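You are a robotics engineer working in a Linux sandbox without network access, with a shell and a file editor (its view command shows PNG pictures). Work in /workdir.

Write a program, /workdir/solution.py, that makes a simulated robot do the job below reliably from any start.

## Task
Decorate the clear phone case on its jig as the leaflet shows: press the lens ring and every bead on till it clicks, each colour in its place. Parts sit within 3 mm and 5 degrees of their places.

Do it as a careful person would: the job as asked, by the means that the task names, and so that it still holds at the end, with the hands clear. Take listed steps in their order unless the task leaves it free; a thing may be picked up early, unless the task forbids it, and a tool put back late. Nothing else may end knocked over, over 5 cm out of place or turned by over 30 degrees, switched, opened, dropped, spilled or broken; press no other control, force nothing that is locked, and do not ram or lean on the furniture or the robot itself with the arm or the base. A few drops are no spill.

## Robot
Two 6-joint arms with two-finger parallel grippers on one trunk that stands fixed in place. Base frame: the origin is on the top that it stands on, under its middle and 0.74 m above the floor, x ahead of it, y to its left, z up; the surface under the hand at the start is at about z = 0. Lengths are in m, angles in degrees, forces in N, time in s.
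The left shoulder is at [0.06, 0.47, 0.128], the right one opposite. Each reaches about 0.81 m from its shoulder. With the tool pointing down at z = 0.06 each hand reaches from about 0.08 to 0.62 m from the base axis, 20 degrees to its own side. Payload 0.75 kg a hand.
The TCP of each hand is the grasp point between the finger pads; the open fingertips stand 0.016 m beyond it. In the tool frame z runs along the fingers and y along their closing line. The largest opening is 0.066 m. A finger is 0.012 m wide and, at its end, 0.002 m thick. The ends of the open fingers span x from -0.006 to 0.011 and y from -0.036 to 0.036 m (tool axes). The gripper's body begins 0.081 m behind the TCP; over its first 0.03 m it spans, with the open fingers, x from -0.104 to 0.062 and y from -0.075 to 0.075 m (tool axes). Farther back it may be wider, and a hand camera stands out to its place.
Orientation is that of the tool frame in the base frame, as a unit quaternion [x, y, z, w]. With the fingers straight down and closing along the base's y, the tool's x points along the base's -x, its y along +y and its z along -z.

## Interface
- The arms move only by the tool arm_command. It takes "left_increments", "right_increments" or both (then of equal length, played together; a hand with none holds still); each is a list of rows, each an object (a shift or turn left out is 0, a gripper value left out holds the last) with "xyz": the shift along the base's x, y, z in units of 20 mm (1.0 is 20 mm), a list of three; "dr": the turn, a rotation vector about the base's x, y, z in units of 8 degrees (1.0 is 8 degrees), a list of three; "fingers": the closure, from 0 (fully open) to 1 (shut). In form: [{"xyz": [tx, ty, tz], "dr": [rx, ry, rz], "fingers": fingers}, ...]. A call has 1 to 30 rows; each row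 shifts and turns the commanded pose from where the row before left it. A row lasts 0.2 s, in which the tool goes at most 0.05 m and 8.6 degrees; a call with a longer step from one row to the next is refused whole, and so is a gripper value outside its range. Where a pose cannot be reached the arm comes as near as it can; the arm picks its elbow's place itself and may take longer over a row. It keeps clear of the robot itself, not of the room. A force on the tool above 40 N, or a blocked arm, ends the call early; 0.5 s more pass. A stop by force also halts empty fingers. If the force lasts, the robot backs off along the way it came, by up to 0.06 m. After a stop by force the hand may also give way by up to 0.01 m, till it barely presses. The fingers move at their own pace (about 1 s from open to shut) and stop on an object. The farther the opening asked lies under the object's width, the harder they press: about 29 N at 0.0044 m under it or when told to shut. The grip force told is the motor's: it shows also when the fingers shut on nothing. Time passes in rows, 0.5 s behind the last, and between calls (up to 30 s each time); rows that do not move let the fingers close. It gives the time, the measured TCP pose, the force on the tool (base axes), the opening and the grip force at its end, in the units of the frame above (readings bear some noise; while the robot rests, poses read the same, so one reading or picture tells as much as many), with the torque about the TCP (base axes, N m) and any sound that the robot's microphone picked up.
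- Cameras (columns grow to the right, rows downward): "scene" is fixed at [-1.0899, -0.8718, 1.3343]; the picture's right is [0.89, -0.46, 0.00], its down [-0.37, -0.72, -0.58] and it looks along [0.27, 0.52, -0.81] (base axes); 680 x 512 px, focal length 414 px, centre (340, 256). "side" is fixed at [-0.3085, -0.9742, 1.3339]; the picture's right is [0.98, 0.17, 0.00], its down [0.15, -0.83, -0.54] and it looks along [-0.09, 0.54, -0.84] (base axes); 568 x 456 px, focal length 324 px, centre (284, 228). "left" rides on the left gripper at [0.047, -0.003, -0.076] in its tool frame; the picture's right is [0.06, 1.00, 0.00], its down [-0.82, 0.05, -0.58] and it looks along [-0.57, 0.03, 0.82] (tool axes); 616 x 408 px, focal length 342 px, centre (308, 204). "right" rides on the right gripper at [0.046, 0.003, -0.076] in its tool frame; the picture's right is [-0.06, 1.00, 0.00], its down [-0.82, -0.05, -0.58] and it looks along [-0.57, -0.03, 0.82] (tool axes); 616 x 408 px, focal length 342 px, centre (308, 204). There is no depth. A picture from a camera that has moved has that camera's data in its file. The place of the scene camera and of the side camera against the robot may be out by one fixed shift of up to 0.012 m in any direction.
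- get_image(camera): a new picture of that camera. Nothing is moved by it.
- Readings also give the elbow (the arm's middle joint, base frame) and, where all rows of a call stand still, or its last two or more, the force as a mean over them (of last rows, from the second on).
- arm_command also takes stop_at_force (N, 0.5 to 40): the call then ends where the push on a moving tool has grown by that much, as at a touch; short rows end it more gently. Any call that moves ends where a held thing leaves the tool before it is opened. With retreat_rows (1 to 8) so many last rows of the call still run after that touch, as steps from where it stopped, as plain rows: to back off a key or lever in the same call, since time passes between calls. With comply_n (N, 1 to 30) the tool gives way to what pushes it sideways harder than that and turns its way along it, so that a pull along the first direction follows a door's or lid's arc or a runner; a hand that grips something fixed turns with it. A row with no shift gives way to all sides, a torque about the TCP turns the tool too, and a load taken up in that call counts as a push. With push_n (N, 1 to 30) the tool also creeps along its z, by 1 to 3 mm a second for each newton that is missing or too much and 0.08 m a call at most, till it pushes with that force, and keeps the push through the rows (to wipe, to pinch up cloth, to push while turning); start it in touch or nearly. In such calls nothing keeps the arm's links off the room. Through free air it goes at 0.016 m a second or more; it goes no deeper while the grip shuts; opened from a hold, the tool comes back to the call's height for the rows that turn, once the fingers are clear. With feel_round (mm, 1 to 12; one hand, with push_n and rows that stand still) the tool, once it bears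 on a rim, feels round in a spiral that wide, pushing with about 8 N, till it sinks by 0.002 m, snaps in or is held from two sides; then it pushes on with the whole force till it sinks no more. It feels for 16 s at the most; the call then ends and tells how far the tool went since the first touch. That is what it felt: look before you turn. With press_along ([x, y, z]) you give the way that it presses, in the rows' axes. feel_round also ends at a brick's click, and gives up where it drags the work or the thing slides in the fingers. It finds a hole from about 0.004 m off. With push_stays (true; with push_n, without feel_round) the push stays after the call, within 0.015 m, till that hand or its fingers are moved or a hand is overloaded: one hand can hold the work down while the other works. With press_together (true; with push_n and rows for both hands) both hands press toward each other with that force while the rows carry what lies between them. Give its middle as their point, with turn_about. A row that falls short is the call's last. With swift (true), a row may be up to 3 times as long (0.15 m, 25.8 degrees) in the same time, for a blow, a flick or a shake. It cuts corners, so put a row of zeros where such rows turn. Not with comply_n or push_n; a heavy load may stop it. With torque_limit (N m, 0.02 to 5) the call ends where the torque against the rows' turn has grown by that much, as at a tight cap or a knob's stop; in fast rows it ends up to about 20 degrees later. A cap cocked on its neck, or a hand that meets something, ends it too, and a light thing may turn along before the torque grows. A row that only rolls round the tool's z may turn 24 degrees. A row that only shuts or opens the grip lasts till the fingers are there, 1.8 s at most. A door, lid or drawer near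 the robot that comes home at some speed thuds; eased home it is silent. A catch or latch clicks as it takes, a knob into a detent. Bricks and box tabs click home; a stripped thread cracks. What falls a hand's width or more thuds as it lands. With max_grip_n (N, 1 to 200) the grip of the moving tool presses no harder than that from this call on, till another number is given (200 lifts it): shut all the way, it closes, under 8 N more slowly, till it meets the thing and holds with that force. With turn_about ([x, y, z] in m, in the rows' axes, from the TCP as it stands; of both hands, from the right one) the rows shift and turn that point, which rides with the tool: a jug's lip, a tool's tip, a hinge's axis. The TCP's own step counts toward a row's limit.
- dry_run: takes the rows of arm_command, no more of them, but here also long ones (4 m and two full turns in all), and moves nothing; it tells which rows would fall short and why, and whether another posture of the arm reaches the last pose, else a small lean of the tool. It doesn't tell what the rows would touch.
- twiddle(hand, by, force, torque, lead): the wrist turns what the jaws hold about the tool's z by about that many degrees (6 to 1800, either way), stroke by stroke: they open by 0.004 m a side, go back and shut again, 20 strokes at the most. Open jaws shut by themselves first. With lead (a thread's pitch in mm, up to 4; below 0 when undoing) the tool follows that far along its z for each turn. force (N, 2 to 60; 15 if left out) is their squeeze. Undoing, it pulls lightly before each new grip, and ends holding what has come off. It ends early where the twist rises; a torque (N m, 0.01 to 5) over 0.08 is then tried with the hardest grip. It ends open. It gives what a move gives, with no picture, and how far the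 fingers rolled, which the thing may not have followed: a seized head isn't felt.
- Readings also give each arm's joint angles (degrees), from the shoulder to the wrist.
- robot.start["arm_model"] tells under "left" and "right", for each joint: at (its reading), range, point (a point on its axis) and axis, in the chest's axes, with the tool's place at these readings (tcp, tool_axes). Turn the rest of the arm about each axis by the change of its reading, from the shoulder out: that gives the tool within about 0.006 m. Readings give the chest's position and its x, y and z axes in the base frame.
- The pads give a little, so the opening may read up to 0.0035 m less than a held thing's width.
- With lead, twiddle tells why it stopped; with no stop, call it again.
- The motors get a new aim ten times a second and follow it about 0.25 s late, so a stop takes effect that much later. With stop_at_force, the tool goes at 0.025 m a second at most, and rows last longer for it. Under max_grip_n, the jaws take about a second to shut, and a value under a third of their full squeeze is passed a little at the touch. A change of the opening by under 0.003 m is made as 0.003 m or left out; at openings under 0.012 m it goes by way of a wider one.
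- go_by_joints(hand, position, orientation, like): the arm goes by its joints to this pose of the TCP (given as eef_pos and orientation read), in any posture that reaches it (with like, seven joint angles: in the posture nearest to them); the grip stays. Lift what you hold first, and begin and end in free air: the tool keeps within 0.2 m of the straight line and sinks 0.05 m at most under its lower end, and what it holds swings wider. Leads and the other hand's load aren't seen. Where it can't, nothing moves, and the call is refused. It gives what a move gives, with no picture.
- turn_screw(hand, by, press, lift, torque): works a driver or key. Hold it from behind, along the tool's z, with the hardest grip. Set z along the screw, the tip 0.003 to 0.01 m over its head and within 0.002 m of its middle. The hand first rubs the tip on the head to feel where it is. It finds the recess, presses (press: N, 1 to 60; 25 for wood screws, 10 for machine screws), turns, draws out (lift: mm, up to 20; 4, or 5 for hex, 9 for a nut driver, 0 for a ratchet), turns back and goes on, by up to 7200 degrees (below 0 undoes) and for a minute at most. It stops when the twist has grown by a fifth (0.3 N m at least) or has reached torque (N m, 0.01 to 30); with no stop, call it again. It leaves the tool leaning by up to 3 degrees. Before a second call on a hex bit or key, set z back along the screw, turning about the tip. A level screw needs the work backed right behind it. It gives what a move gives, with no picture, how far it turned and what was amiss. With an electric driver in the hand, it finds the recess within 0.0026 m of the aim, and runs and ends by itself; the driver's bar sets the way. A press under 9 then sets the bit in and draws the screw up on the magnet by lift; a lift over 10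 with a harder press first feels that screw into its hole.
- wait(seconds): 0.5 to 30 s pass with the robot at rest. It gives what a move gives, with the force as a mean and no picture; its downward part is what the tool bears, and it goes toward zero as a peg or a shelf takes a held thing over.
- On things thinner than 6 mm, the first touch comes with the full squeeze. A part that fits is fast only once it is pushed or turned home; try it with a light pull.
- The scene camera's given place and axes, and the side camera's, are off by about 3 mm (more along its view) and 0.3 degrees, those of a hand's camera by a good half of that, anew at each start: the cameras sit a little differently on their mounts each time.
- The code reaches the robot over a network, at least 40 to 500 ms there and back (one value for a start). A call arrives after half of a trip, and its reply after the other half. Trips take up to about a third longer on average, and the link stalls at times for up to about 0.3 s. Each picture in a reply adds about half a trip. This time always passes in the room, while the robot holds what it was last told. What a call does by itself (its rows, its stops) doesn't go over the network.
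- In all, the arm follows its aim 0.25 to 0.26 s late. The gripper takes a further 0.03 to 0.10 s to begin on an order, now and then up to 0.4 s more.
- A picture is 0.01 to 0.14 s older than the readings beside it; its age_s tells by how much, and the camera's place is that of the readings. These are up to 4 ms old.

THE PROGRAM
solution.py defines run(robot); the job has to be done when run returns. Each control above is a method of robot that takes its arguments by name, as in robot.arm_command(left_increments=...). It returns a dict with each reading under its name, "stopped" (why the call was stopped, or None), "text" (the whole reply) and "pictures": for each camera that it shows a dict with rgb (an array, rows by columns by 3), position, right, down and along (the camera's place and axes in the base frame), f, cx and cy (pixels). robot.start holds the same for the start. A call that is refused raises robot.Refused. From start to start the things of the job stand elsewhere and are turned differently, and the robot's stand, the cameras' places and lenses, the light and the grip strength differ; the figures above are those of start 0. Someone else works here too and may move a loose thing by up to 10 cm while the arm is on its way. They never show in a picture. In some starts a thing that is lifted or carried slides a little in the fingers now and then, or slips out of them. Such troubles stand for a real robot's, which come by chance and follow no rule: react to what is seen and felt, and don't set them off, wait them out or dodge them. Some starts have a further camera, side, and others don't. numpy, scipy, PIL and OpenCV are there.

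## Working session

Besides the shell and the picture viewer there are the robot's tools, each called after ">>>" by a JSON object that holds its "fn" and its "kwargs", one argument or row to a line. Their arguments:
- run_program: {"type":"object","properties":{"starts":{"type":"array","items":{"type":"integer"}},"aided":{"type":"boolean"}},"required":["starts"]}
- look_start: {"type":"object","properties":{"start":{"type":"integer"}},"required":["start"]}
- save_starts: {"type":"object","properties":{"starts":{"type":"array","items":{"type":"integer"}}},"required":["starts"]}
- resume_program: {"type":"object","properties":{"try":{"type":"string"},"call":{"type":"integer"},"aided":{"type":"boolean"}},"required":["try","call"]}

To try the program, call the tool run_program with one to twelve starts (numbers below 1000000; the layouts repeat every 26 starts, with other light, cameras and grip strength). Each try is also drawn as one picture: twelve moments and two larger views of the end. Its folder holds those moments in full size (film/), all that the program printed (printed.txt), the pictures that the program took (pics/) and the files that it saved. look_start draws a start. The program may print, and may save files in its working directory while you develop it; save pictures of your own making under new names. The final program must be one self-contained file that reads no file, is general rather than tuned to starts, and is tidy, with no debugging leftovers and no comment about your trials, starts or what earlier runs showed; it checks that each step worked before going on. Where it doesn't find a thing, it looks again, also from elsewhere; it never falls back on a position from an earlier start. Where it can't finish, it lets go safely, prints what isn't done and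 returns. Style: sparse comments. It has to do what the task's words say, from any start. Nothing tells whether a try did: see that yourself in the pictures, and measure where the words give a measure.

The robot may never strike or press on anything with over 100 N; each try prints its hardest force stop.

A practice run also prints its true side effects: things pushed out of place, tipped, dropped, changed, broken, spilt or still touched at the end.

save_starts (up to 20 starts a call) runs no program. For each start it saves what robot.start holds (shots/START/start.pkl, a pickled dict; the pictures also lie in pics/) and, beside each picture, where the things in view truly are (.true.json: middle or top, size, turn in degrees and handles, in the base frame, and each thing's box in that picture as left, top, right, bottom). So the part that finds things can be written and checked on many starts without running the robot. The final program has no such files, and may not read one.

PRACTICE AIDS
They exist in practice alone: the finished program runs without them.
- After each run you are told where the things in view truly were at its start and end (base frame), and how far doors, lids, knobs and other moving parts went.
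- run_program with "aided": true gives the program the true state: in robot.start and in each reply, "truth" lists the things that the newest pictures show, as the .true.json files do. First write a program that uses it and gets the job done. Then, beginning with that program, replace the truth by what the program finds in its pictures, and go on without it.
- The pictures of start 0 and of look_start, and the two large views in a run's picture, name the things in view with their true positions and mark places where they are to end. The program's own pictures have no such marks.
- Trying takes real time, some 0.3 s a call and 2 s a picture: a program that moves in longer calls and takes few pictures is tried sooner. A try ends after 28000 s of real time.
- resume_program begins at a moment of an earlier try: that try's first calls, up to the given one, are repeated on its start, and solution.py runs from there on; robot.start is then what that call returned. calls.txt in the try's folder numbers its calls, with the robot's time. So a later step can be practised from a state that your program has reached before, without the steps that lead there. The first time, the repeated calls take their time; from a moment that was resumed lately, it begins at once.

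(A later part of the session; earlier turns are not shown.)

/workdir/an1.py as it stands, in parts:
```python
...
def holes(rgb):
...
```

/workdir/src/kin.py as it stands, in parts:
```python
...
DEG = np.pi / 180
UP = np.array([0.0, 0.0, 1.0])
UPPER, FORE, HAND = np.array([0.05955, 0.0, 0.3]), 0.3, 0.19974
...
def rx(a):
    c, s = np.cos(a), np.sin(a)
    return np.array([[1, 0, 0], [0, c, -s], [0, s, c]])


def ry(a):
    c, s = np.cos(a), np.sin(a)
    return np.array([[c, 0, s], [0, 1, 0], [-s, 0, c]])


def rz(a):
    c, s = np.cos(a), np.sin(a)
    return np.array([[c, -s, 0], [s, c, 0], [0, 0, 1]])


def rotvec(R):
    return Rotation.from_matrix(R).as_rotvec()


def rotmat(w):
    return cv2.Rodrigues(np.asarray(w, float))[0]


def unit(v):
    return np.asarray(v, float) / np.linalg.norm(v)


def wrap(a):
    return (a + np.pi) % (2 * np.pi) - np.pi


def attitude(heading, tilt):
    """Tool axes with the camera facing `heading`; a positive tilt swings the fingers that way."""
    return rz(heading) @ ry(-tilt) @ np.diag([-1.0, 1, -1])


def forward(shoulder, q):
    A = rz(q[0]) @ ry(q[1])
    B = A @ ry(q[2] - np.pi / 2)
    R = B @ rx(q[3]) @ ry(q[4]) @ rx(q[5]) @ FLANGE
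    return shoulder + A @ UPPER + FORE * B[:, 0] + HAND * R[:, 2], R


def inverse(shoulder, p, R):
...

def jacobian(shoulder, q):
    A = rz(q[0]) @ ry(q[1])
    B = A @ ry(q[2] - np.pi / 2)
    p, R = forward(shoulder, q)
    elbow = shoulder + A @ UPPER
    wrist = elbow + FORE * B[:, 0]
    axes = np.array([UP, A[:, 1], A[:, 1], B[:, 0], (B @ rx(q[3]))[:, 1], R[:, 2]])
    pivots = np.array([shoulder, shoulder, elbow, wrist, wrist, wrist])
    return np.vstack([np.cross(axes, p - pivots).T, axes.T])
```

View /workdir/my/a.png

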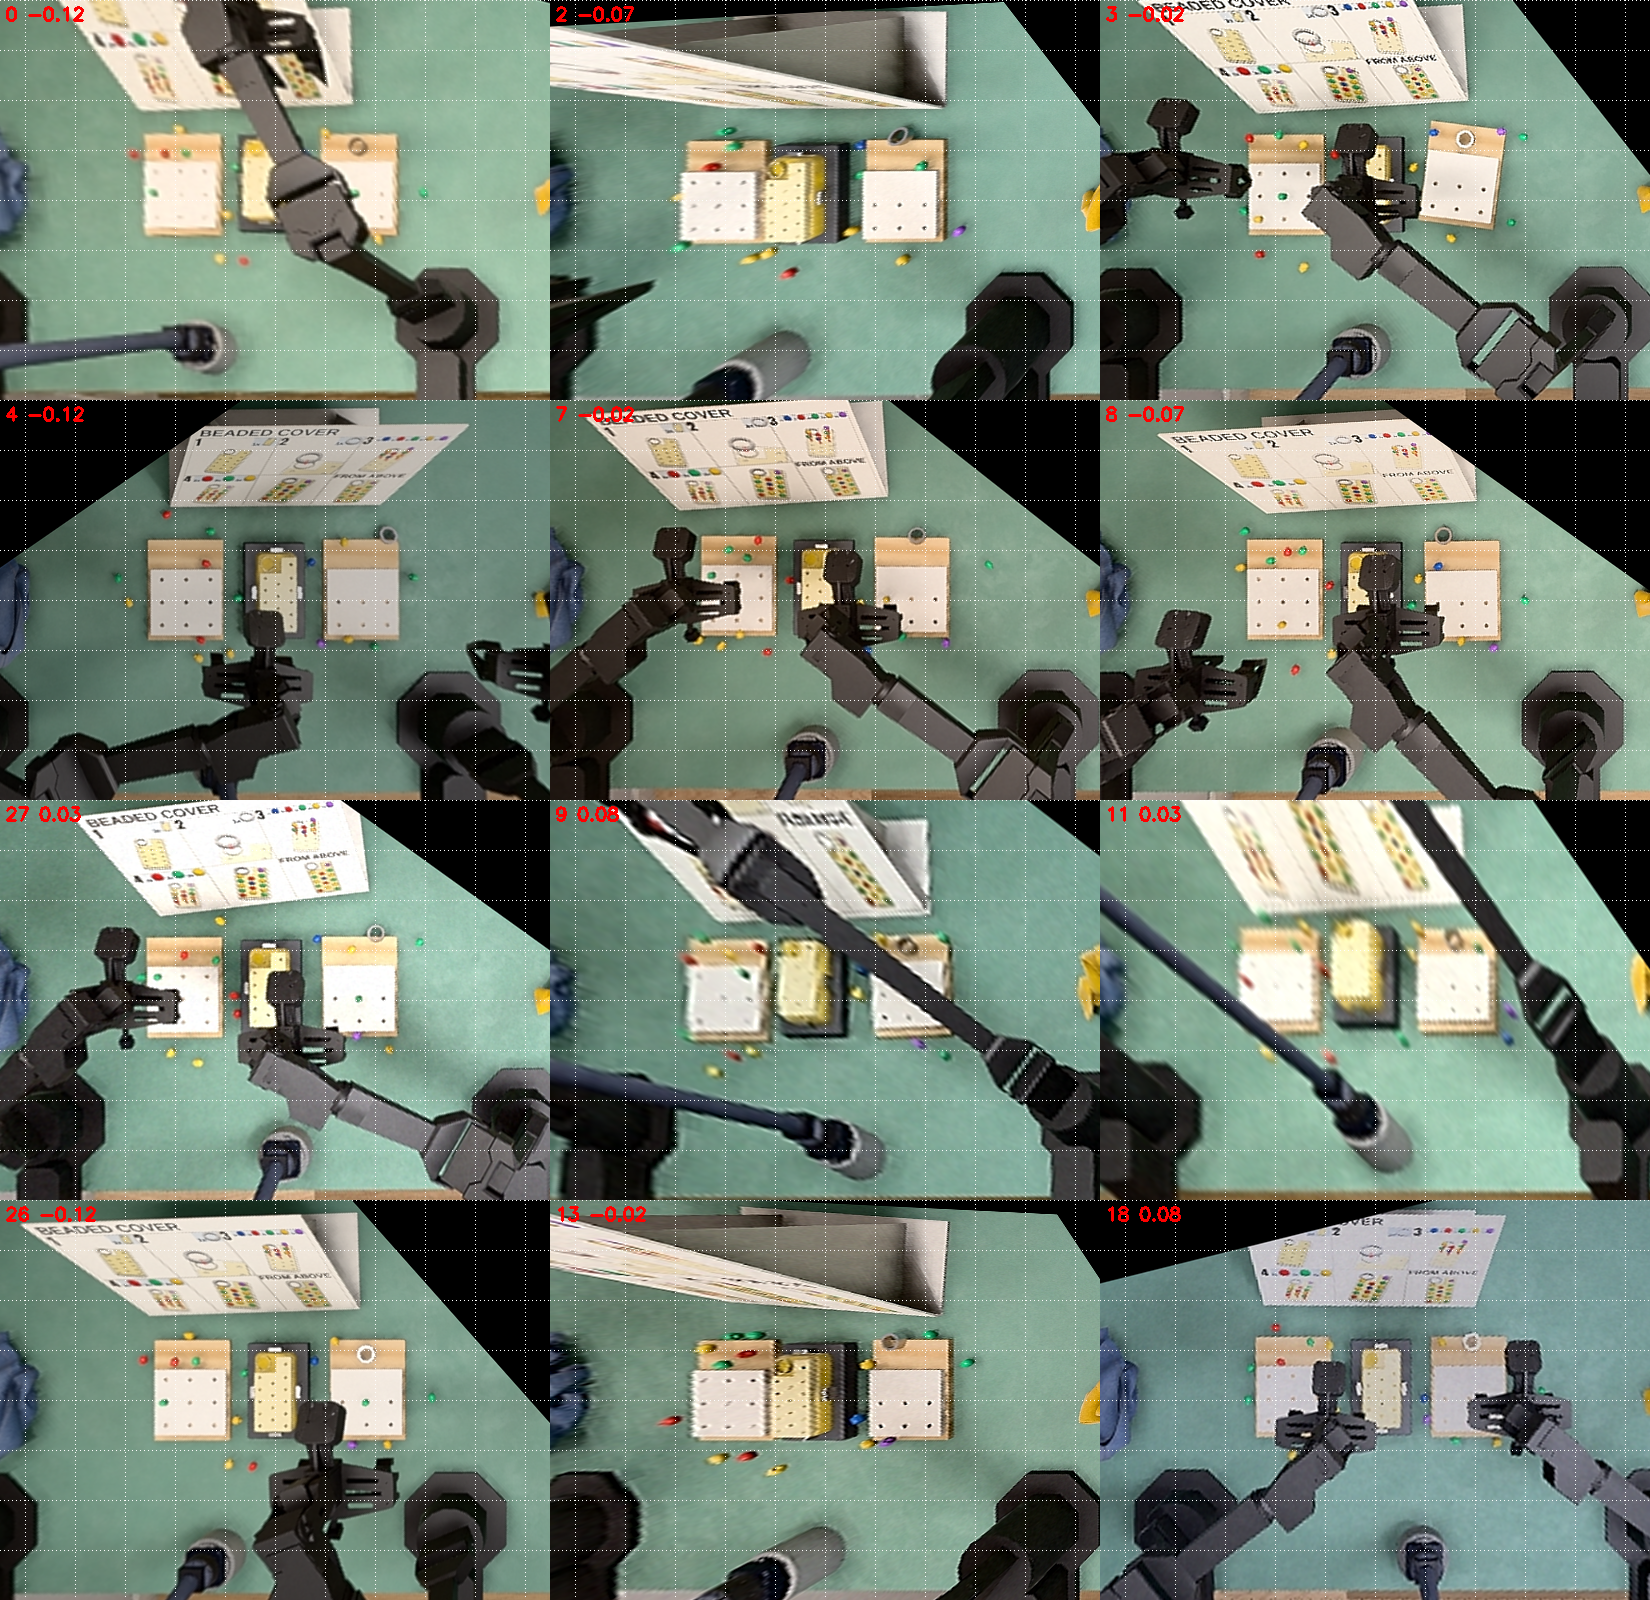

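```bash
cd /workdir
cat > src/arm.py <<'EOF'


LOWER = np.array([-170, -60, 22, -150, 14, -170]) * DEG
HIGHER = np.array([170, 66, 165, 150, 121, 170]) * DEG
FRICTION = np.array([0.14, 1.05, 0.38, 0.1, 0.17, 0.18]) * DEG
DROOP = np.array([0, -2.25, -1.0, -0.55, -0.3, 0.18]) * DEG
# Spread of the calibration: joint zeros, base shift, base tilt, camera shift, camera turn.
SPREAD = np.r_[np.array([2, 1, 1, 5, 3, 4]) * DEG, 0.015, 0.015, 0.005, [0.6 * DEG] * 2,
               [0.002] * 3, [0.2 * DEG] * 3]


class Trouble(Exception):
    """A step did not work out and may be tried again."""


class View:
    """A hand camera's picture with the joint angles it was taken at."""

    def __init__(self, arm, picture):
        self.arm, self.rgb, self.width = arm, picture["rgb"], arm.width
        self.f, self.centre = picture["f"], np.array([picture["cx"], picture["cy"]]) - 0.5
        R = camera_axes(picture) @ arm.mount_axes.T
        self.q = inverse(arm.shoulder, picture["position"] - R @ arm.mount, R)
        if self.q is None:
            self.q = arm.q
        self.refresh()

    def refresh(self):
        self.eye, self.axes = self.arm.camera(self.q)

    def project(self, points):
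        local = (points - self.eye) @ self.axes
        return self.f * local[..., :2] / np.maximum(local[..., 2:], 1e-3) + self.centre

    def rays(self, pixels):
        d = np.c_[(np.reshape(pixels, (-1, 2)) - self.centre) / self.f, np.ones(np.size(pixels) // 2)]
        return d @ self.axes.T / np.linalg.norm(d, axis=1, keepdims=True)

    def ground(self, pixels, z):
        d = self.rays(pixels)
        return self.eye + d * (z - self.eye[2]) / np.minimum(d[:, 2:], -1e-3)


def camera_axes(picture):
    return Rotation.from_matrix(np.c_[picture["right"], picture["down"], picture["along"]]).as_matrix()


class Arm:
    """One arm: its calibrated kinematics and a servo that makes up for friction and droop."""

    def __init__(self, robot, name):
        start = robot.start
        self.robot, self.name, self.side = robot, name, 1 if name == "left" else -1
        self.shoulder = np.round(np.add(start["arm_model"][name]["point"][1], start["chest position"]), 3)
        self.cal = np.zeros(len(SPREAD))
        self.sightings = []
        self.clicks = 0
        self.read(start)
        p, R = forward(self.shoulder, self.q)
        picture = start["pictures"][name]
        self.mount, self.mount_axes = R.T @ (picture["position"] - p), R.T @ camera_axes(picture)
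        self.rebase()

    def read(self, reply):
        n = self.name
        R = Rotation.from_quat(reply[n + "_orientation"]).as_matrix()
        self.q = inverse(self.shoulder, np.array(reply[n + "_eef_pos"]), R)
        if self.q is None:
            flip = -self.side
            self.q = np.delete(reply[n + "_joint angles"], 2) * [flip, 1, 1, flip, 1, flip] * DEG
        self.width, self.force = reply[n + "_width"], np.array(reply[n + "_wrist_force"])
        self.clicks += "click" in reply["text"].lower()

    def rebase(self):
        self.trim, self.lean = np.zeros(6), np.zeros(6)
        self.order = self.q + self.droop(self.q)

    def droop(self, q):
        axes, (p, R) = jacobian(self.shoulder, q)[3:].T, forward(self.shoulder, q)
        elbow = rz(q[0]) @ ry(q[1]) @ UPPER
        load = p - (HAND - 0.05) * R[:, 2] - self.shoulder
        levers = np.array([load, load + 0.7 * elbow, load - elbow, R[:, 2], R[:, 2], R[:, 0]])
        return DROOP * np.sum(axes * np.cross(levers, -UP), axis=1)

    def pose(self, q=None, cal=None):
        cal = self.cal if cal is None else cal
        p, R = forward(0, (self.q if q is None else q) + cal[:6])
        tilt = rx(cal[9]) @ ry(cal[10])
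        return self.shoulder + cal[6:9] + tilt @ p, tilt @ R

    def camera(self, q, cal=None):
        cal = self.cal if cal is None else cal
        p, R = self.pose(q, cal)
        return p + R @ (self.mount + cal[11:14]), R @ rotmat(cal[14:17]) @ self.mount_axes

    def joints(self, p, R, slack=0.0):
        """Joint readings that put the tool truly at this pose, or None if it is out of reach."""
        tilt = rx(self.cal[9]) @ ry(self.cal[10])
        q = inverse(0, tilt.T @ (p - self.shoulder - self.cal[6:9]), tilt.T @ R)
        if q is None:
            return None
        q = q - self.cal[:6]
        return q if np.all(q > LOWER - slack) and np.all(q < HIGHER + slack) else None

    def look(self):
        return View(self, self.robot.get_image(camera=self.name)["pictures"][self.name])

    def send(self, orders, fingers=None, **options):
        rows, (p, R) = [], forward(self.shoulder, self.order)
        for order in orders:
            p1, R1 = forward(self.shoulder, order)
            shift, turn = (p1 - p) / 0.02, rotvec(R1 @ R.T) / (8 * DEG)
            n = int(max(np.linalg.norm(shift) / 2.4, np.linalg.norm(turn) / 1.05)) + 1
            rows += [{"xyz": (shift / n).tolist(), "dr": (turn / n).tolist()} for _ in range(n)]
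            p, R = p1, R1
        if fingers is not None:
            rows[0]["fingers"] = float(fingers)
        self.order = orders[-1]
        for i in range(0, len(rows), 30):
            reply = self.robot.arm_command(**{self.name + "_increments": rows[i:i + 30]}, **options)
            self.read(reply)
            if reply["stopped"] or "out of reach" in reply["text"]:
                self.rebase()
                raise Trouble(f"the {self.name} arm stopped short")

    def follow(self, path, fingers=None):
        orders, last = [], self.q
        for q in path:
            self.lean = np.clip(self.lean + (q - last) / (0.05 * DEG), -1, 1)
            orders.append(q + self.droop(q) + self.trim + FRICTION * self.lean)
            last = q
        self.send(orders + orders[-1:], fingers)

    def between(self, a, b, pace=0.03):
        n = 1
        while True:
            path = np.linspace(a, b, n + 1)
            poses = [forward(0, q) for q in path]
            need = max(max(np.linalg.norm(v[0] - u[0]) / pace, np.linalg.norm(v[1] - u[1]) / (11 * DEG))
                       for u, v in zip(poses, poses[1:]))
            if need <= 1:
                return list(path[1:])
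            n = int(n * need) + 1

    def glide(self, p, R, pace=0.008, fingers=None):
        """Move in a straight line."""
        p0, R0 = self.pose()
        turn = rotvec(R @ R0.T)
        n = int(max(np.linalg.norm(p - p0) / pace, np.linalg.norm(turn) / (4 * DEG))) + 1
        path = [self.joints(p0 + (p - p0) * t, rotmat(turn * t) @ R0, 3 * DEG) for t in np.arange(1, n + 1) / n]
        if any(q is None for q in path) or np.abs(np.diff([self.q] + path, axis=0)).max() > 30 * DEG:
            raise Trouble("a straight move is out of reach")
        self.follow(path, fingers)

    def error(self, goal, R, point):
        p0, R0 = self.pose()
        return np.r_[goal - p0 - R0 @ point, rotvec(R @ R0.T)]

    def nudge(self, goal, R, point, slack):
        """One correction of a point of the tool, made mostly with the joints that run lightly."""
        J = jacobian(0, self.q + self.cal[:6])
        J[:3] += np.cross(J[3:].T, self.pose()[1] @ point).T
        weight = 1 / np.r_[slack, [1.5 * DEG] * 3]
        A = np.vstack([J * weight[:, None], np.eye(6) / (2 * DEG)])
        step = np.linalg.lstsq(A, np.r_[self.error(goal, R, point) * weight, np.zeros(6)], rcond=None)[0]
        aim = self.q + step
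        self.lean = np.clip(step / (0.06 * DEG), -1, 1)
        self.send([aim + self.droop(aim) + self.trim + 0.85 * FRICTION * self.lean])
        self.trim += 0.5 * np.clip(aim - self.q, -0.4 * DEG, 0.4 * DEG)

    def settle(self, goal, R, point=np.zeros(3), slack=(0.0005, 0.0005, 0.001), tries=12):
        for _ in range(tries):
            error = self.error(goal, R, point)
            if np.all(np.abs(error[:3]) < slack) and np.linalg.norm(error[3:]) < 2 * DEG:
                return True
            self.nudge(goal, R, point, np.array(slack))
        return False

    def grip(self, opening, **options):
        self.send([self.order] * 2, closure(opening), **options)


def closure(opening):
    return float(np.clip(1 - opening / 0.066, 0, 1))
EOF
cat > src/case.py <<'EOF'


PLATE = 0.036
ROW, COLUMN = 0.0235, 0.025
# The holes in the case's own frame, from the lens end on.
HOLES = np.array([(0.03 + 1.1 * ROW, -COLUMN)] + [
    (0.03 - ROW * k / 2, y) for k in range(9) for y in ((0,) if k % 2 else (COLUMN, -COLUMN))])


def dark_spots(rgb):
    grey = cv2.GaussianBlur(rgb[..., 1].astype(np.float32), (0, 0), 0.6)
    paper = cv2.morphologyEx(grey, cv2.MORPH_CLOSE, np.ones((33, 33), np.uint8))
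    _, labels, stats, _ = cv2.connectedComponentsWithStats(((grey < 0.75 * paper) & (paper > 70)).astype(np.uint8))
    spots = []
    for i, (x, y, w, h, area) in enumerate(stats):
        if not (10 < area < 700 and area > 0.58 * w * h and min(x, y) > 3
                and x + w < rgb.shape[1] - 3 and y + h < rgb.shape[0] - 3):
            continue
        window = np.s_[y - 3:y + h + 3, x - 3:x + w + 3]
        patch, near = grey[window], cv2.dilate((labels[window] == i).astype(np.uint8), np.ones((5, 5))) > 0
        rim, core = np.median(patch[~near]), np.percentile(patch[labels[window] == i], 60)
        if patch[~near].min() < 0.78 * rim or core > 0.8 * rim:
            continue
        m = cv2.moments(np.clip((rim - patch) / (rim - core) * 2 - 0.4, 0, 1) * near)
        spots.append((x - 3 + m["m10"] / m["m00"], y - 3 + m["m01"] / m["m00"]))
    return np.reshape(spots, (-1, 2))


def match_lattice(points, tolerance=0.006):
    """Placings of the hole pattern on these level points as (count, centre, yaw, pairs), the best first."""
    z, model = points[:, 0] + 1j * points[:, 1], HOLES[:, 0] + 1j * HOLES[:, 1]
    found = {}
    for i, j in np.argwhere(np.abs(np.abs(z[:, None] - z) / (2 * ROW) - 1) < 0.15):
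        turn = (z[j] - z[i]) / (2 * ROW)
        for origin in z[i] - turn * model:
            gaps = np.abs(z[:, None] - origin - turn * model)
            pairs = tuple((k, gaps[:, k].argmin()) for k in np.flatnonzero(gaps.min(axis=0) < tolerance))
            found[pairs] = (len(pairs), np.array([origin.real, origin.imag]), np.angle(turn), np.array(pairs))
    return sorted(found.values(), key=lambda m: -m[0])


def calibrate(arm):
    """Fit the arm's true kinematics to all the holes that its camera has seen."""
    def residual(x):
        parts = [x]
        for view, points, pixels in arm.sightings:
            eye, axes = arm.camera(view.q, x * SPREAD)
            local = (points - eye) @ axes
            parts.append((view.f * local[:, :2] / local[:, 2:] + view.centre - pixels).ravel() / 0.6)
        return np.concatenate(parts)

    fit = least_squares(residual, arm.cal / SPREAD, loss="soft_l1", f_scale=2.0, max_nfev=25)
    arm.cal = fit.x * SPREAD
    return 0.6 * np.sqrt(np.mean(fit.fun[len(SPREAD):] ** 2))


class Case:
    def __init__(self, centre, yaw):
        self.centre, self.yaw = np.r_[centre, 0.0], yaw
        self.holes = self.world(np.c_[HOLES, np.full(len(HOLES), PLATE)])

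    def world(self, local):
        return self.centre + np.asarray(local) @ rz(self.yaw).T

    def local(self, points):
        return (np.asarray(points) - self.centre) @ rz(self.yaw)

    def sight(self, view):
        """Note the holes in a view whose place may be off by more than a row."""
        spots = dark_spots(view.rgb)
        matches = [m for m in match_lattice(view.ground(spots, PLATE))
                   if np.linalg.norm(m[1] - self.centre[:2]) < 0.07 and abs(wrap(m[2] - self.yaw)) < 0.3]
        if not matches or matches[0][0] < 8:
            return False
        count, centre, _, pairs = matches[0]
        if any(m[0] == count and np.linalg.norm(m[1] - centre) > 0.012 for m in matches):
            return False
        _, good = cv2.findHomography(HOLES[pairs[:, 0]] * 1000, spots[pairs[:, 1]], cv2.RANSAC, 1.0)
        if good is None or good.sum() < 8:
            return False
        pairs = pairs[good.ravel() > 0]
        view.arm.sightings.append((view, self.holes[pairs[:, 0]], spots[pairs[:, 1]]))
        return True
EOF
cat > src/exp3.py <<'EOF'

import pickle
np.set_printoptions(suppress=True,linewidth=200,precision=2)
SAVE={}
def keep(k,v): v.refresh(); SAVE.setdefault(k,[]).append(dict(rgb=v.rgb,eye=v.eye,axes=v.axes,f=v.f,centre=v.centre,tool=v.arm.pose(v.q),width=v.width))
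def go(a,p,R,f=None):
    q=a.joints(np.array(p),R)
    if q is None: print('unreachable',p); return False
    a.follow(a.between(a.q,q),f); return True
def aimed(a,target,R,dist,ray=(-0.33,0,0.94)):
    return np.array(target)-R@(a.mount+unit(ray)*dist)
def park(a): go(a,[0.27,a.side*0.5,0.27],attitude(0,0))
def setup(robot):
    L,R=Arm(robot,'left'),Arm(robot,'right')
    park(L); go(R,[0.29,-0.08,0.2],attitude(0,0))
    v=R.look(); m=match_lattice(v.ground(dark_spots(v.rgb),PLATE)); print([x[:3] for x in m[:2]])
    t=[t for t in robot.start['truth'] if t['name']=='bead phone case'][0]
    case=Case(t['centre'][:2],0.0)
    for a in (R,L):
        az=np.arctan2(*(case.centre-a.shoulder)[1::-1])
        for hd,lean,tilt,dist in ((0,0,5,.25),(-50,0,10,.17),(-100,-50,25,.2),(-140,0,35,.18),(-30,-70,35,.2),(0,0,35,.17),(40,60,30,.22),(100,20,15,.15),(140,0,35,.2)):
            s=-a.side
            Rr=rotmat(rz(az+s*lean*DEG)@[0,-tilt*DEG,0])@attitude(az+s*hd*DEG,0)
            if go(a,aimed(a,case.centre+[0,0,PLATE],Rr,dist),Rr):
                v=a.look(); keep('cal',v); ok=case.sight(v); print(a.name,ok,ok and (len(a.sightings[-1][1]),round(calibrate(a),2)),(a.pose()[0]-aimed(a,case.centre+[0,0,PLATE],Rr,dist))*1000)
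        print(a.cal[:6]/DEG,a.cal[6:9]*1000,a.cal[9:11]/DEG,a.cal[11:14]*1000,a.cal[14:]/DEG)
        park(a)
    return L,R,case
EOF
cat > src/exp3b.py <<'EOF'
def run(robot):
    L,R,case=setup(robot)
    for o in (0.03,0.022,0.018,0.015):
        R.grip(o); print(o,R.width)
    go(L,[0.25,0.08,0.16],attitude(-np.pi/2,70*DEG))
    for hd in (0,90,180):
        go(R,[0.25,-0.16,0.10],attitude(hd*DEG,0)); keep('grip',L.look()); SAVE['grip'][-1]['other']=R.pose()
    go(L,[0.25,-0.03,0.16],attitude(-np.pi/2,70*DEG))
    for hd in (180,0,-90):
        go(R,[0.25,-0.16,0.14],attitude(hd*DEG,0)); keep('grip',L.look()); SAVE['grip'][-1]['other']=R.pose()
        if hd==180: go(L,[0.25,0.08,0.16],attitude(-np.pi/2,70*DEG)); go(R,[0.25,-0.16,0.14],attitude(0,0)); go(L,[0.25,-0.03,0.16],attitude(-np.pi/2,70*DEG))
    go(L,[0.25,0.15,0.2],attitude(-np.pi/2,50*DEG)); park(L); R.grip(0.066)
    for t in robot.start['truth']:
        if (t['name'].endswith('bead') or t['name']=='lens ring') and t['centre'][1]<-0.05:
            for hd,tilt in ((-30,0),(60,-15),(90,25)):
                Rr=attitude(hd*DEG,tilt*DEG); p=aimed(R,t['centre'],Rr,0.15)
                if go(R,p,Rr):
                    keep('part',R.look()); SAVE['part'][-1]['truth']=t
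                    o=[]
                    for k in range(8):
                        o.append('%.1f/%.1f'%(np.hypot(*R.error(p,Rr,np.zeros(3))[:2])*1000,R.error(p,Rr,np.zeros(3))[2]*1000)); R.nudge(p,Rr,np.zeros(3),np.array([.0003,.0003,.001]))
                    print(' '.join(o),R.trim/DEG)
    pickle.dump(SAVE,open('log.pkl','wb'))
EOF
cat src/kin.py src/arm.py src/case.py src/exp3.py src/exp3b.py > solution.py
```

```text
(no output)
```

>>> {"fn": "run_program", "kwargs": {
  "starts": [1],
  "aided": true
}}

```text
start 1: the program crashed; ended at 135 s after 68 calls; force stops 0; side effects: none; picture: runs/008_start1/film.png
truly, at the start (base frame, m): lens ring middle [0.433, -0.179, 0.011], turned -117.0 degrees; yellow bead middle [0.402, -0.13, 0.015], turned 44.0 degrees; green bead middle [0.415, -0.264, 0.007], turned 43.0 degrees; green bead middle [0.305, -0.145, 0.019], turned -90.0 degrees; blue bead middle [0.424, -0.06, 0.007], turned -133.0 degrees; green bead middle [0.383, 0.139, 0.015], turned -116.0 degrees; red bead middle [0.392, 0.202, 0.015], turned 78.0 degrees; green bead middle [0.35, 0.253, 0.019], turned -90.0 degrees; yellow bead middle [0.461, 0.133, 0.007], turned 155.0 degrees; red bead middle [0.311, 0.106, 0.007], turned -174.0 degrees; green bead middle [0.349, 0.29, 0.007], turned 11.0 degrees; right bead board middle [0.328, -0.145, 0.007], turned -90.0 degrees; left bead board middle [0.328, 0.205, 0.007], turned -90.0 degrees; bead phone case middle [0.328, 0.03, 0.029], turned -90.0 degrees; case jig middle [0.328, 0.03, 0.015], turned -90.0 degrees; bead case leaflet middle [0.591, 0.056, 0.133], turned -83.0 degrees
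truly, at the end (base frame, m): lens ring middle [0.433, -0.179, 0.011], turned -117.0 degrees; yellow bead middle [0.402, -0.13, 0.015], turned 44.0 degrees; right bead board middle [0.328, -0.145, 0.007], turned -90.0 degrees; bead phone case middle [0.328, 0.03, 0.029], turned -90.0 degrees; case jig middle [0.328, 0.03, 0.015], turned -90.0 degrees; denim shorts middle [0.297, 0.614, 0.033], its own corners (two of the hem, then the upper outer ends) [[0.287, 0.568, 0.001], [0.417, 0.577, 0.001], [0.415, 0.682, 0.006], [0.267, 0.707, 0.002]], the middle of its top edge [0.373, 0.634, 0.001], 18% lying open; bead case leaflet middle [0.591, 0.056, 0.133], turned -83.0 degrees; left bead board middle [0.328, 0.205, 0.007], turned -90.0 degrees; yellow backdrop cloth middle [0.332, -0.608, 0.027], its own corners [[0.269, -0.503, 0.001], [0.334, -0.564, 0.001], [0.393, -0.661, 0.029], [0.371, -0.554, 0.017]], 18% lying open
[(10, array([0.33, 0.03]), np.float64(-0.024125080789175683)), (10, array([0.3 , 0.03]), np.float64(3.1174675728006176))]
right True (15, np.float64(0.08)) [ 0.07 -4.44  1.71]
right False False [ 1.05 -0.   -0.06]
right True (14, np.float64(0.08)) [ 0.65  6.68 -4.05]
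right True (14, np.float64(0.08)) [ 2.02  0.93 -6.67]
right True (13, np.float64(0.09)) [ 1.32  0.76 -2.02]
right True (15, np.float64(0.09)) [ 0.99  0.41 -3.33]
right True (15, np.float64(0.12)) [ 0.34 -0.08 -1.87]
right True (14, np.float64(0.17)) [ 1.35  0.34 -0.1 ]
right True (15, np.float64(0.17)) [ 1.36  0.97 -2.25]
[ 0.41 -0.56  0.02 -1.16 -0.02 -0.57] [-0.21  1.17 -1.02] [-0.26  0.24] [ 5.26 -1.49 -3.47] [0.05 0.13 0.01]
left True (15, np.float64(0.09)) [ 0.46  3.32 -3.28]
left False False [ 0.44  0.32 -1.51]
left True (14, np.float64(0.07)) [ 0.2   1.01 -3.22]
left True (14, np.float64(0.08)) [ 0.17 -0.41 -1.76]
left True (13, np.float64(0.1)) [ 1.19 -0.48 -0.38]
left True (14, np.float64(0.18)) [ 1.47 -0.5  -1.99]
left True (15, np.float64(0.18)) [-1.03  0.87 -3.38]
left True (13, np.float64(0.2)) [ 0.19 -0.33 -0.81]
left True (14, np.float64(0.2)) [-0.04 -1.4  -0.4 ]
[ 0.4   0.94  0.16 -1.2   0.76  2.19] [3.51 0.89 0.62] [-0.62 -0.68] [ 0.02 -0.12  0.26] [-0.02  0.14  0.01]
0.03 0.03
0.022 0.022
0.018 0.018
0.015 0.015
Traceback (most recent call last):
  File "solution.py", line 394, in run
    o.append('%.1f/%.1f'%(np.hypot(*R.error(p,Rr,np.zeros(3))[:2])*1000,R.error(p,Rr,np.zeros(3))[2]*1000)); R.nudge(p,Rr,np.zeros(3),np.array([.0003,.0003,.001]))
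                                                                                                             ~~~~~~~^^^^^^^^^^^^^^^^^^^^^^^^^^^^^^^^^^^^^^^^^^^^^^^
  File "solution.py", line 239, in nudge
    J = jacobian(0, self.q + self.cal[:6])
  File "solution.py", line 77, in jacobian
    pivots = np.array([shoulder, shoulder, elbow, wrist, wrist, wrist])
ValueError: setting an array element with a sequence. The requested array has an inhomogeneous shape after 1 dimensions. The detected shape was (6,) + inhomogeneous part.
```

```bash
cd /workdir; head -32 runs/008_start1/printed.txt
```

```text
[(10, array([0.33, 0.03]), np.float64(-0.024125080789175683)), (10, array([0.3 , 0.03]), np.float64(3.1174675728006176))]
right True (15, np.float64(0.08)) [ 0.07 -4.44  1.71]
right False False [ 1.05 -0.   -0.06]
right True (14, np.float64(0.08)) [ 0.65  6.68 -4.05]
right True (14, np.float64(0.08)) [ 2.02  0.93 -6.67]
right True (13, np.float64(0.09)) [ 1.32  0.76 -2.02]
right True (15, np.float64(0.09)) [ 0.99  0.41 -3.33]
right True (15, np.float64(0.12)) [ 0.34 -0.08 -1.87]
right True (14, np.float64(0.17)) [ 1.35  0.34 -0.1 ]
right True (15, np.float64(0.17)) [ 1.36  0.97 -2.25]
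[ 0.41 -0.56  0.02 -1.16 -0.02 -0.57] [-0.21  1.17 -1.02] [-0.26  0.24] [ 5.26 -1.49 -3.47] [0.05 0.13 0.01]
left True (15, np.float64(0.09)) [ 0.46  3.32 -3.28]
left False False [ 0.44  0.32 -1.51]
left True (14, np.float64(0.07)) [ 0.2   1.01 -3.22]
left True (14, np.float64(0.08)) [ 0.17 -0.41 -1.76]
left True (13, np.float64(0.1)) [ 1.19 -0.48 -0.38]
left True (14, np.float64(0.18)) [ 1.47 -0.5  -1.99]
left True (15, np.float64(0.18)) [-1.03  0.87 -3.38]
left True (13, np.float64(0.2)) [ 0.19 -0.33 -0.81]
left True (14, np.float64(0.2)) [-0.04 -1.4  -0.4 ]
[ 0.4   0.94  0.16 -1.2   0.76  2.19] [3.51 0.89 0.62] [-0.62 -0.68] [ 0.02 -0.12  0.26] [-0.02  0.14  0.01]
0.03 0.03
0.022 0.022
0.018 0.018
0.015 0.015
Traceback (most recent call last):
  File "solution.py", line 394, in run
    o.append('%.1f/%.1f'%(np.hypot(*R.error(p,Rr,np.zeros(3))[:2])*1000,R.error(p,Rr,np.zeros(3))[2]*1000)); R.nudge(p,Rr,np.zeros(3),np.array([.0003,.0003,.001]))
```

```bash
cd /workdir; python3 - <<'EOF'
import re
s=open('src/kin.py').read()
s=s.replace('''def jacobian(shoulder, q):''','def jacobian(q):').replace('''    p, R = forward(shoulder, q)
    elbow = shoulder + A @ UPPER''','''    p, R = forward(0, q)
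    shoulder, elbow = np.zeros(3), A @ UPPER''')
open('src/kin.py','w').write(s)
s=open('src/arm.py').read()
s=s.replace('jacobian(self.shoulder, q)','jacobian(q)').replace('jacobian(0, ','jacobian(')
open('src/arm.py','w').write(s)
EOF
cat src/kin.py src/arm.py src/case.py src/exp3.py src/exp3b.py > solution.py
```

```text
(no output)
```

>>> {"fn": "run_program", "kwargs": {
  "starts": [1],
  "aided": true
}}

```text
start 1: the program ran to its end; ended at 297 s after 206 calls; force stops 0; side effects: none; picture: runs/009_start1/film.png
truly, at the start (base frame, m): lens ring middle [0.433, -0.179, 0.011], turned -117.0 degrees; yellow bead middle [0.402, -0.13, 0.015], turned 44.0 degrees; green bead middle [0.415, -0.264, 0.007], turned 43.0 degrees; green bead middle [0.305, -0.145, 0.019], turned -90.0 degrees; blue bead middle [0.424, -0.06, 0.007], turned -133.0 degrees; green bead middle [0.383, 0.139, 0.015], turned -116.0 degrees; red bead middle [0.392, 0.202, 0.015], turned 78.0 degrees; green bead middle [0.35, 0.253, 0.019], turned -90.0 degrees; yellow bead middle [0.461, 0.133, 0.007], turned 155.0 degrees; red bead middle [0.311, 0.106, 0.007], turned -174.0 degrees; green bead middle [0.349, 0.29, 0.007], turned 11.0 degrees; right bead board middle [0.328, -0.145, 0.007], turned -90.0 degrees; left bead board middle [0.328, 0.205, 0.007], turned -90.0 degrees; bead phone case middle [0.328, 0.03, 0.029], turned -90.0 degrees; case jig middle [0.328, 0.03, 0.015], turned -90.0 degrees; bead case leaflet middle [0.591, 0.056, 0.133], turned -83.0 degrees
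truly, at the end (base frame, m): lens ring middle [0.433, -0.179, 0.011], turned -117.0 degrees; yellow bead middle [0.178, 0.179, 0.007], turned -8.0 degrees; blue bead middle [0.424, -0.06, 0.007], turned -133.0 degrees; green bead middle [0.383, 0.139, 0.015], turned -116.0 degrees; red bead middle [0.392, 0.202, 0.015], turned 78.0 degrees; green bead middle [0.35, 0.253, 0.019], turned -90.0 degrees; yellow bead middle [0.461, 0.133, 0.007], turned 155.0 degrees; right bead board middle [0.328, -0.145, 0.007], turned -90.0 degrees; bead phone case middle [0.328, 0.03, 0.029], turned -90.0 degrees; case jig middle [0.328, 0.03, 0.015], turned -90.0 degrees; bead case leaflet middle [0.591, 0.056, 0.133], turned -83.0 degrees; denim shorts middle [0.297, 0.614, 0.033], its own corners (two of the hem, then the upper outer ends) [[0.287, 0.568, 0.001], [0.417, 0.577, 0.001], [0.415, 0.682, 0.006], [0.267, 0.707, 0.002]], the middle of its top edge [0.373, 0.634, 0.001], 18% lying open; left bead board middle [0.328, 0.205, 0.007], turned -90.0 degrees
, np.float64(0.1)) [ 1.89  0.01 -1.61]
right True (15, np.float64(0.1)) [-0.23 -0.27 -2.29]
right True (15, np.float64(0.11)) [ 0.24  1.12 -1.62]
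right True (14, np.float64(0.13)) [1.42 0.43 0.27]
right True (15, np.float64(0.13)) [ 1.58  1.44 -1.64]
[ 0.71 -0.32 -0.07 -1.19  0.03 -0.24] [ 2.06 -0.23 -1.15] [-0.14  0.07] [ 4.99 -1.28 -3.66] [0.07 0.23 0.01]
left True (15, np.float64(0.08)) [ 0.62  3.95 -3.63]
left False False [ 1.11  0.93 -2.  ]
left True (14, np.float64(0.07)) [ 0.05  0.86 -3.03]
left True (14, np.float64(0.06)) [ 0.98 -0.77 -1.18]
left True (13, np.float64(0.08)) [ 1.11 -0.64 -1.32]
left True (14, np.float64(0.09)) [ 1.85 -0.83 -3.55]
left True (15, np.float64(0.09)) [-1.6   0.44 -2.97]
left True (13, np.float64(0.13)) [ 0.53  0.25 -1.51]
left True (14, np.float64(0.14)) [ 0.74 -1.47 -1.25]
[ 0.5   0.77  0.01 -1.16  0.99  2.29] [ 2.92  0.04 -0.34] [-0.48 -0.55] [ 0.38 -0.12 -0.26] [-0.01  0.06  0.01]
0.03 0.03
0.022 0.022
0.018 0.018
0.015 0.015
1.1/2.8 0.6/3.6 0.6/3.5 0.4/2.0 0.5/-0.4 0.5/-0.3 1.2/-0.1 1.2/-2.4 [ 0.08 -0.42  0.34 -0.23 -0.11  0.21]
1.6/-1.9 1.6/-2.1 1.8/-1.3 0.2/-0.1 0.5/0.3 0.6/0.8 0.9/0.7 0.7/0.8 [-0.1  -0.46  0.3   0.24 -0.2   0.  ]
0.2/0.6 0.6/0.6 1.6/-1.6 1.1/-1.2 1.5/-1.0 1.1/0.1 1.6/1.5 0.5/0.5 [-0.07 -0.31  0.18  0.46  0.22 -0.3 ]
1.0/-0.6 1.0/-0.6 0.5/-0.2 0.5/-0.7 0.2/-0.6 0.7/-0.0 0.2/0.1 0.5/0.6 [ 0.23 -0.45  0.49 -0.14 -0.28  0.25]
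1.0/-1.8 1.0/-1.6 0.0/-0.7 0.5/0.3 0.4/0.7 1.2/-1.2 2.3/-2.9 1.5/-1.3 [-0.03 -0.37  0.86  0.32 -0.53  0.12]
1.3/4.2 1.5/4.1 1.4/3.7 0.2/-0.0 0.4/-0.0 0.4/-0.0 0.4/-1.0 0.4/-1.0 [-0.16 -0.13 -0.05  0.13  0.51  0.11]
0.6/-0.0 0.3/-0.3 0.6/-0.4 0.7/0.3 0.7/0.4 0.5/0.4 0.5/0.4 0.2/0.4 [ 0.12 -0.62  0.47 -0.12 -0.27  0.2 ]
0.3/-1.0 0.3/-1.2 0.7/-1.0 0.7/-1.0 0.6/-1.2 0.4/0.2 0.9/0.3 0.6/0.1 [-0.17 -0.39  0.51  0.22 -0.09 -0.07]
1.3/0.7 0.4/1.0 0.8/1.1 0.7/0.9 0.5/-0.4 0.5/-0.4 0.2/-0.4 0.2/-0.4 [-0.33 -0.05 -0.07  0.3   0.7  -0.33]
3.8/2.6 2.8/1.4 2.7/1.4 0.6/-0.5 0.6/-0.0 0.1/0.9 0.1/0.9 0.1/0.9 [ 0.28 -0.6   0.16 -0.3   0.14  0.3 ]
0.4/-2.3 1.1/-2.3 0.5/-2.2 0.6/-2.1 0.8/0.0 1.1/2.1 0.9/1.9 0.8/1.7 [ 0.02 -0.7   0.23  0.34 -0.06  0.17]
0.6/-2.3 0.3/-1.4 0.4/0.1 0.4/0.2 0.9/-0.9 0.4/-0.1 0.8/0.3 0.8/-0.9 [-0.07 -0.43  0.19  0.47  0.29 -0.38]
0.8/-5.1 0.5/-3.2 0.6/-3.2 1.0/1.5 1.8/1.7 1.4/1.7 0.5/1.6 0.9/1.3 [ 0.12 -1.02  0.96 -0.29 -0.74  0.1 ]
unreachable [ 0.43 -0.05  0.07]
2.0/-0.4 1.4/-0.7 1.1/-1.1 0.3/-2.1 0.5/-2.5 0.6/-1.2 0.5/0.2 0.2/-0.6 [-0.01  0.03  0.12  0.41  0.28 -0.01]
```

```bash
cd /workdir; python3 - <<'EOF'
import pickle,numpy as np,cv2
from PIL import Image
S=pickle.load(open('runs/009_start1/log.pkl','rb'))
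T=[]
for k,ax,rng,res in ((0,0,(-.13,.13,-.24,.03),.0005),(1,1,(-.13,.13,-.24,.03),.0005),(2,0,(-.13,.13,-.24,.03),.0005),(3,0,(-.052,.052,-.08,.028),.0002),(4,0,(-.052,.052,-.08,.028),.0002),(5,1,(-.052,.052,-.08,.028),.0002)):
    v=S['grip'][k]; p,R=v['other']
    A,Z=np.meshgrid(rng[0]+res*np.arange(520),rng[2]+res*np.arange(540))
    P=np.zeros(A.shape+(3,)); P[...,ax]=A; P[...,2]=Z
    if ax==0: P[...,1]=0.0075*np.sign((R.T@(v['eye']-p))[1])
    L=((P@R.T+p)-v['eye'])@v['axes']; U=(v['f']*L[...,:2]/L[...,2:]+v['centre']).astype('f')
    t=cv2.remap(v['rgb'],U[...,0],U[...,1],cv2.INTER_CUBIC); t=(255*(t/255.)**0.55).astype(np.uint8)
    st=.02 if res>.0003 else .01
    for a in np.arange(-.12,.121,st):
        c=int(round((a-rng[0])/res))
        if 0<=c<520: t[::3,c]=(255,0,0); cv2.putText(t,'%d'%round(a*1000),(c,10),0,.35,(255,255,0))
    for z in np.arange(-.24,.03,st):
        c=int(round((z-rng[2])/res))
        if 0<=c<540: t[c,::3]=(255,0,0); cv2.putText(t,'%d'%round(z*1000),(0,c),0,.35,(255,255,0))
    T.append(t)
Image.fromarray(np.vstack([np.hstack(T[:3]),np.hstack(T[3:])])).save('my/a.png')
EOF
```

```text
(no output)
```

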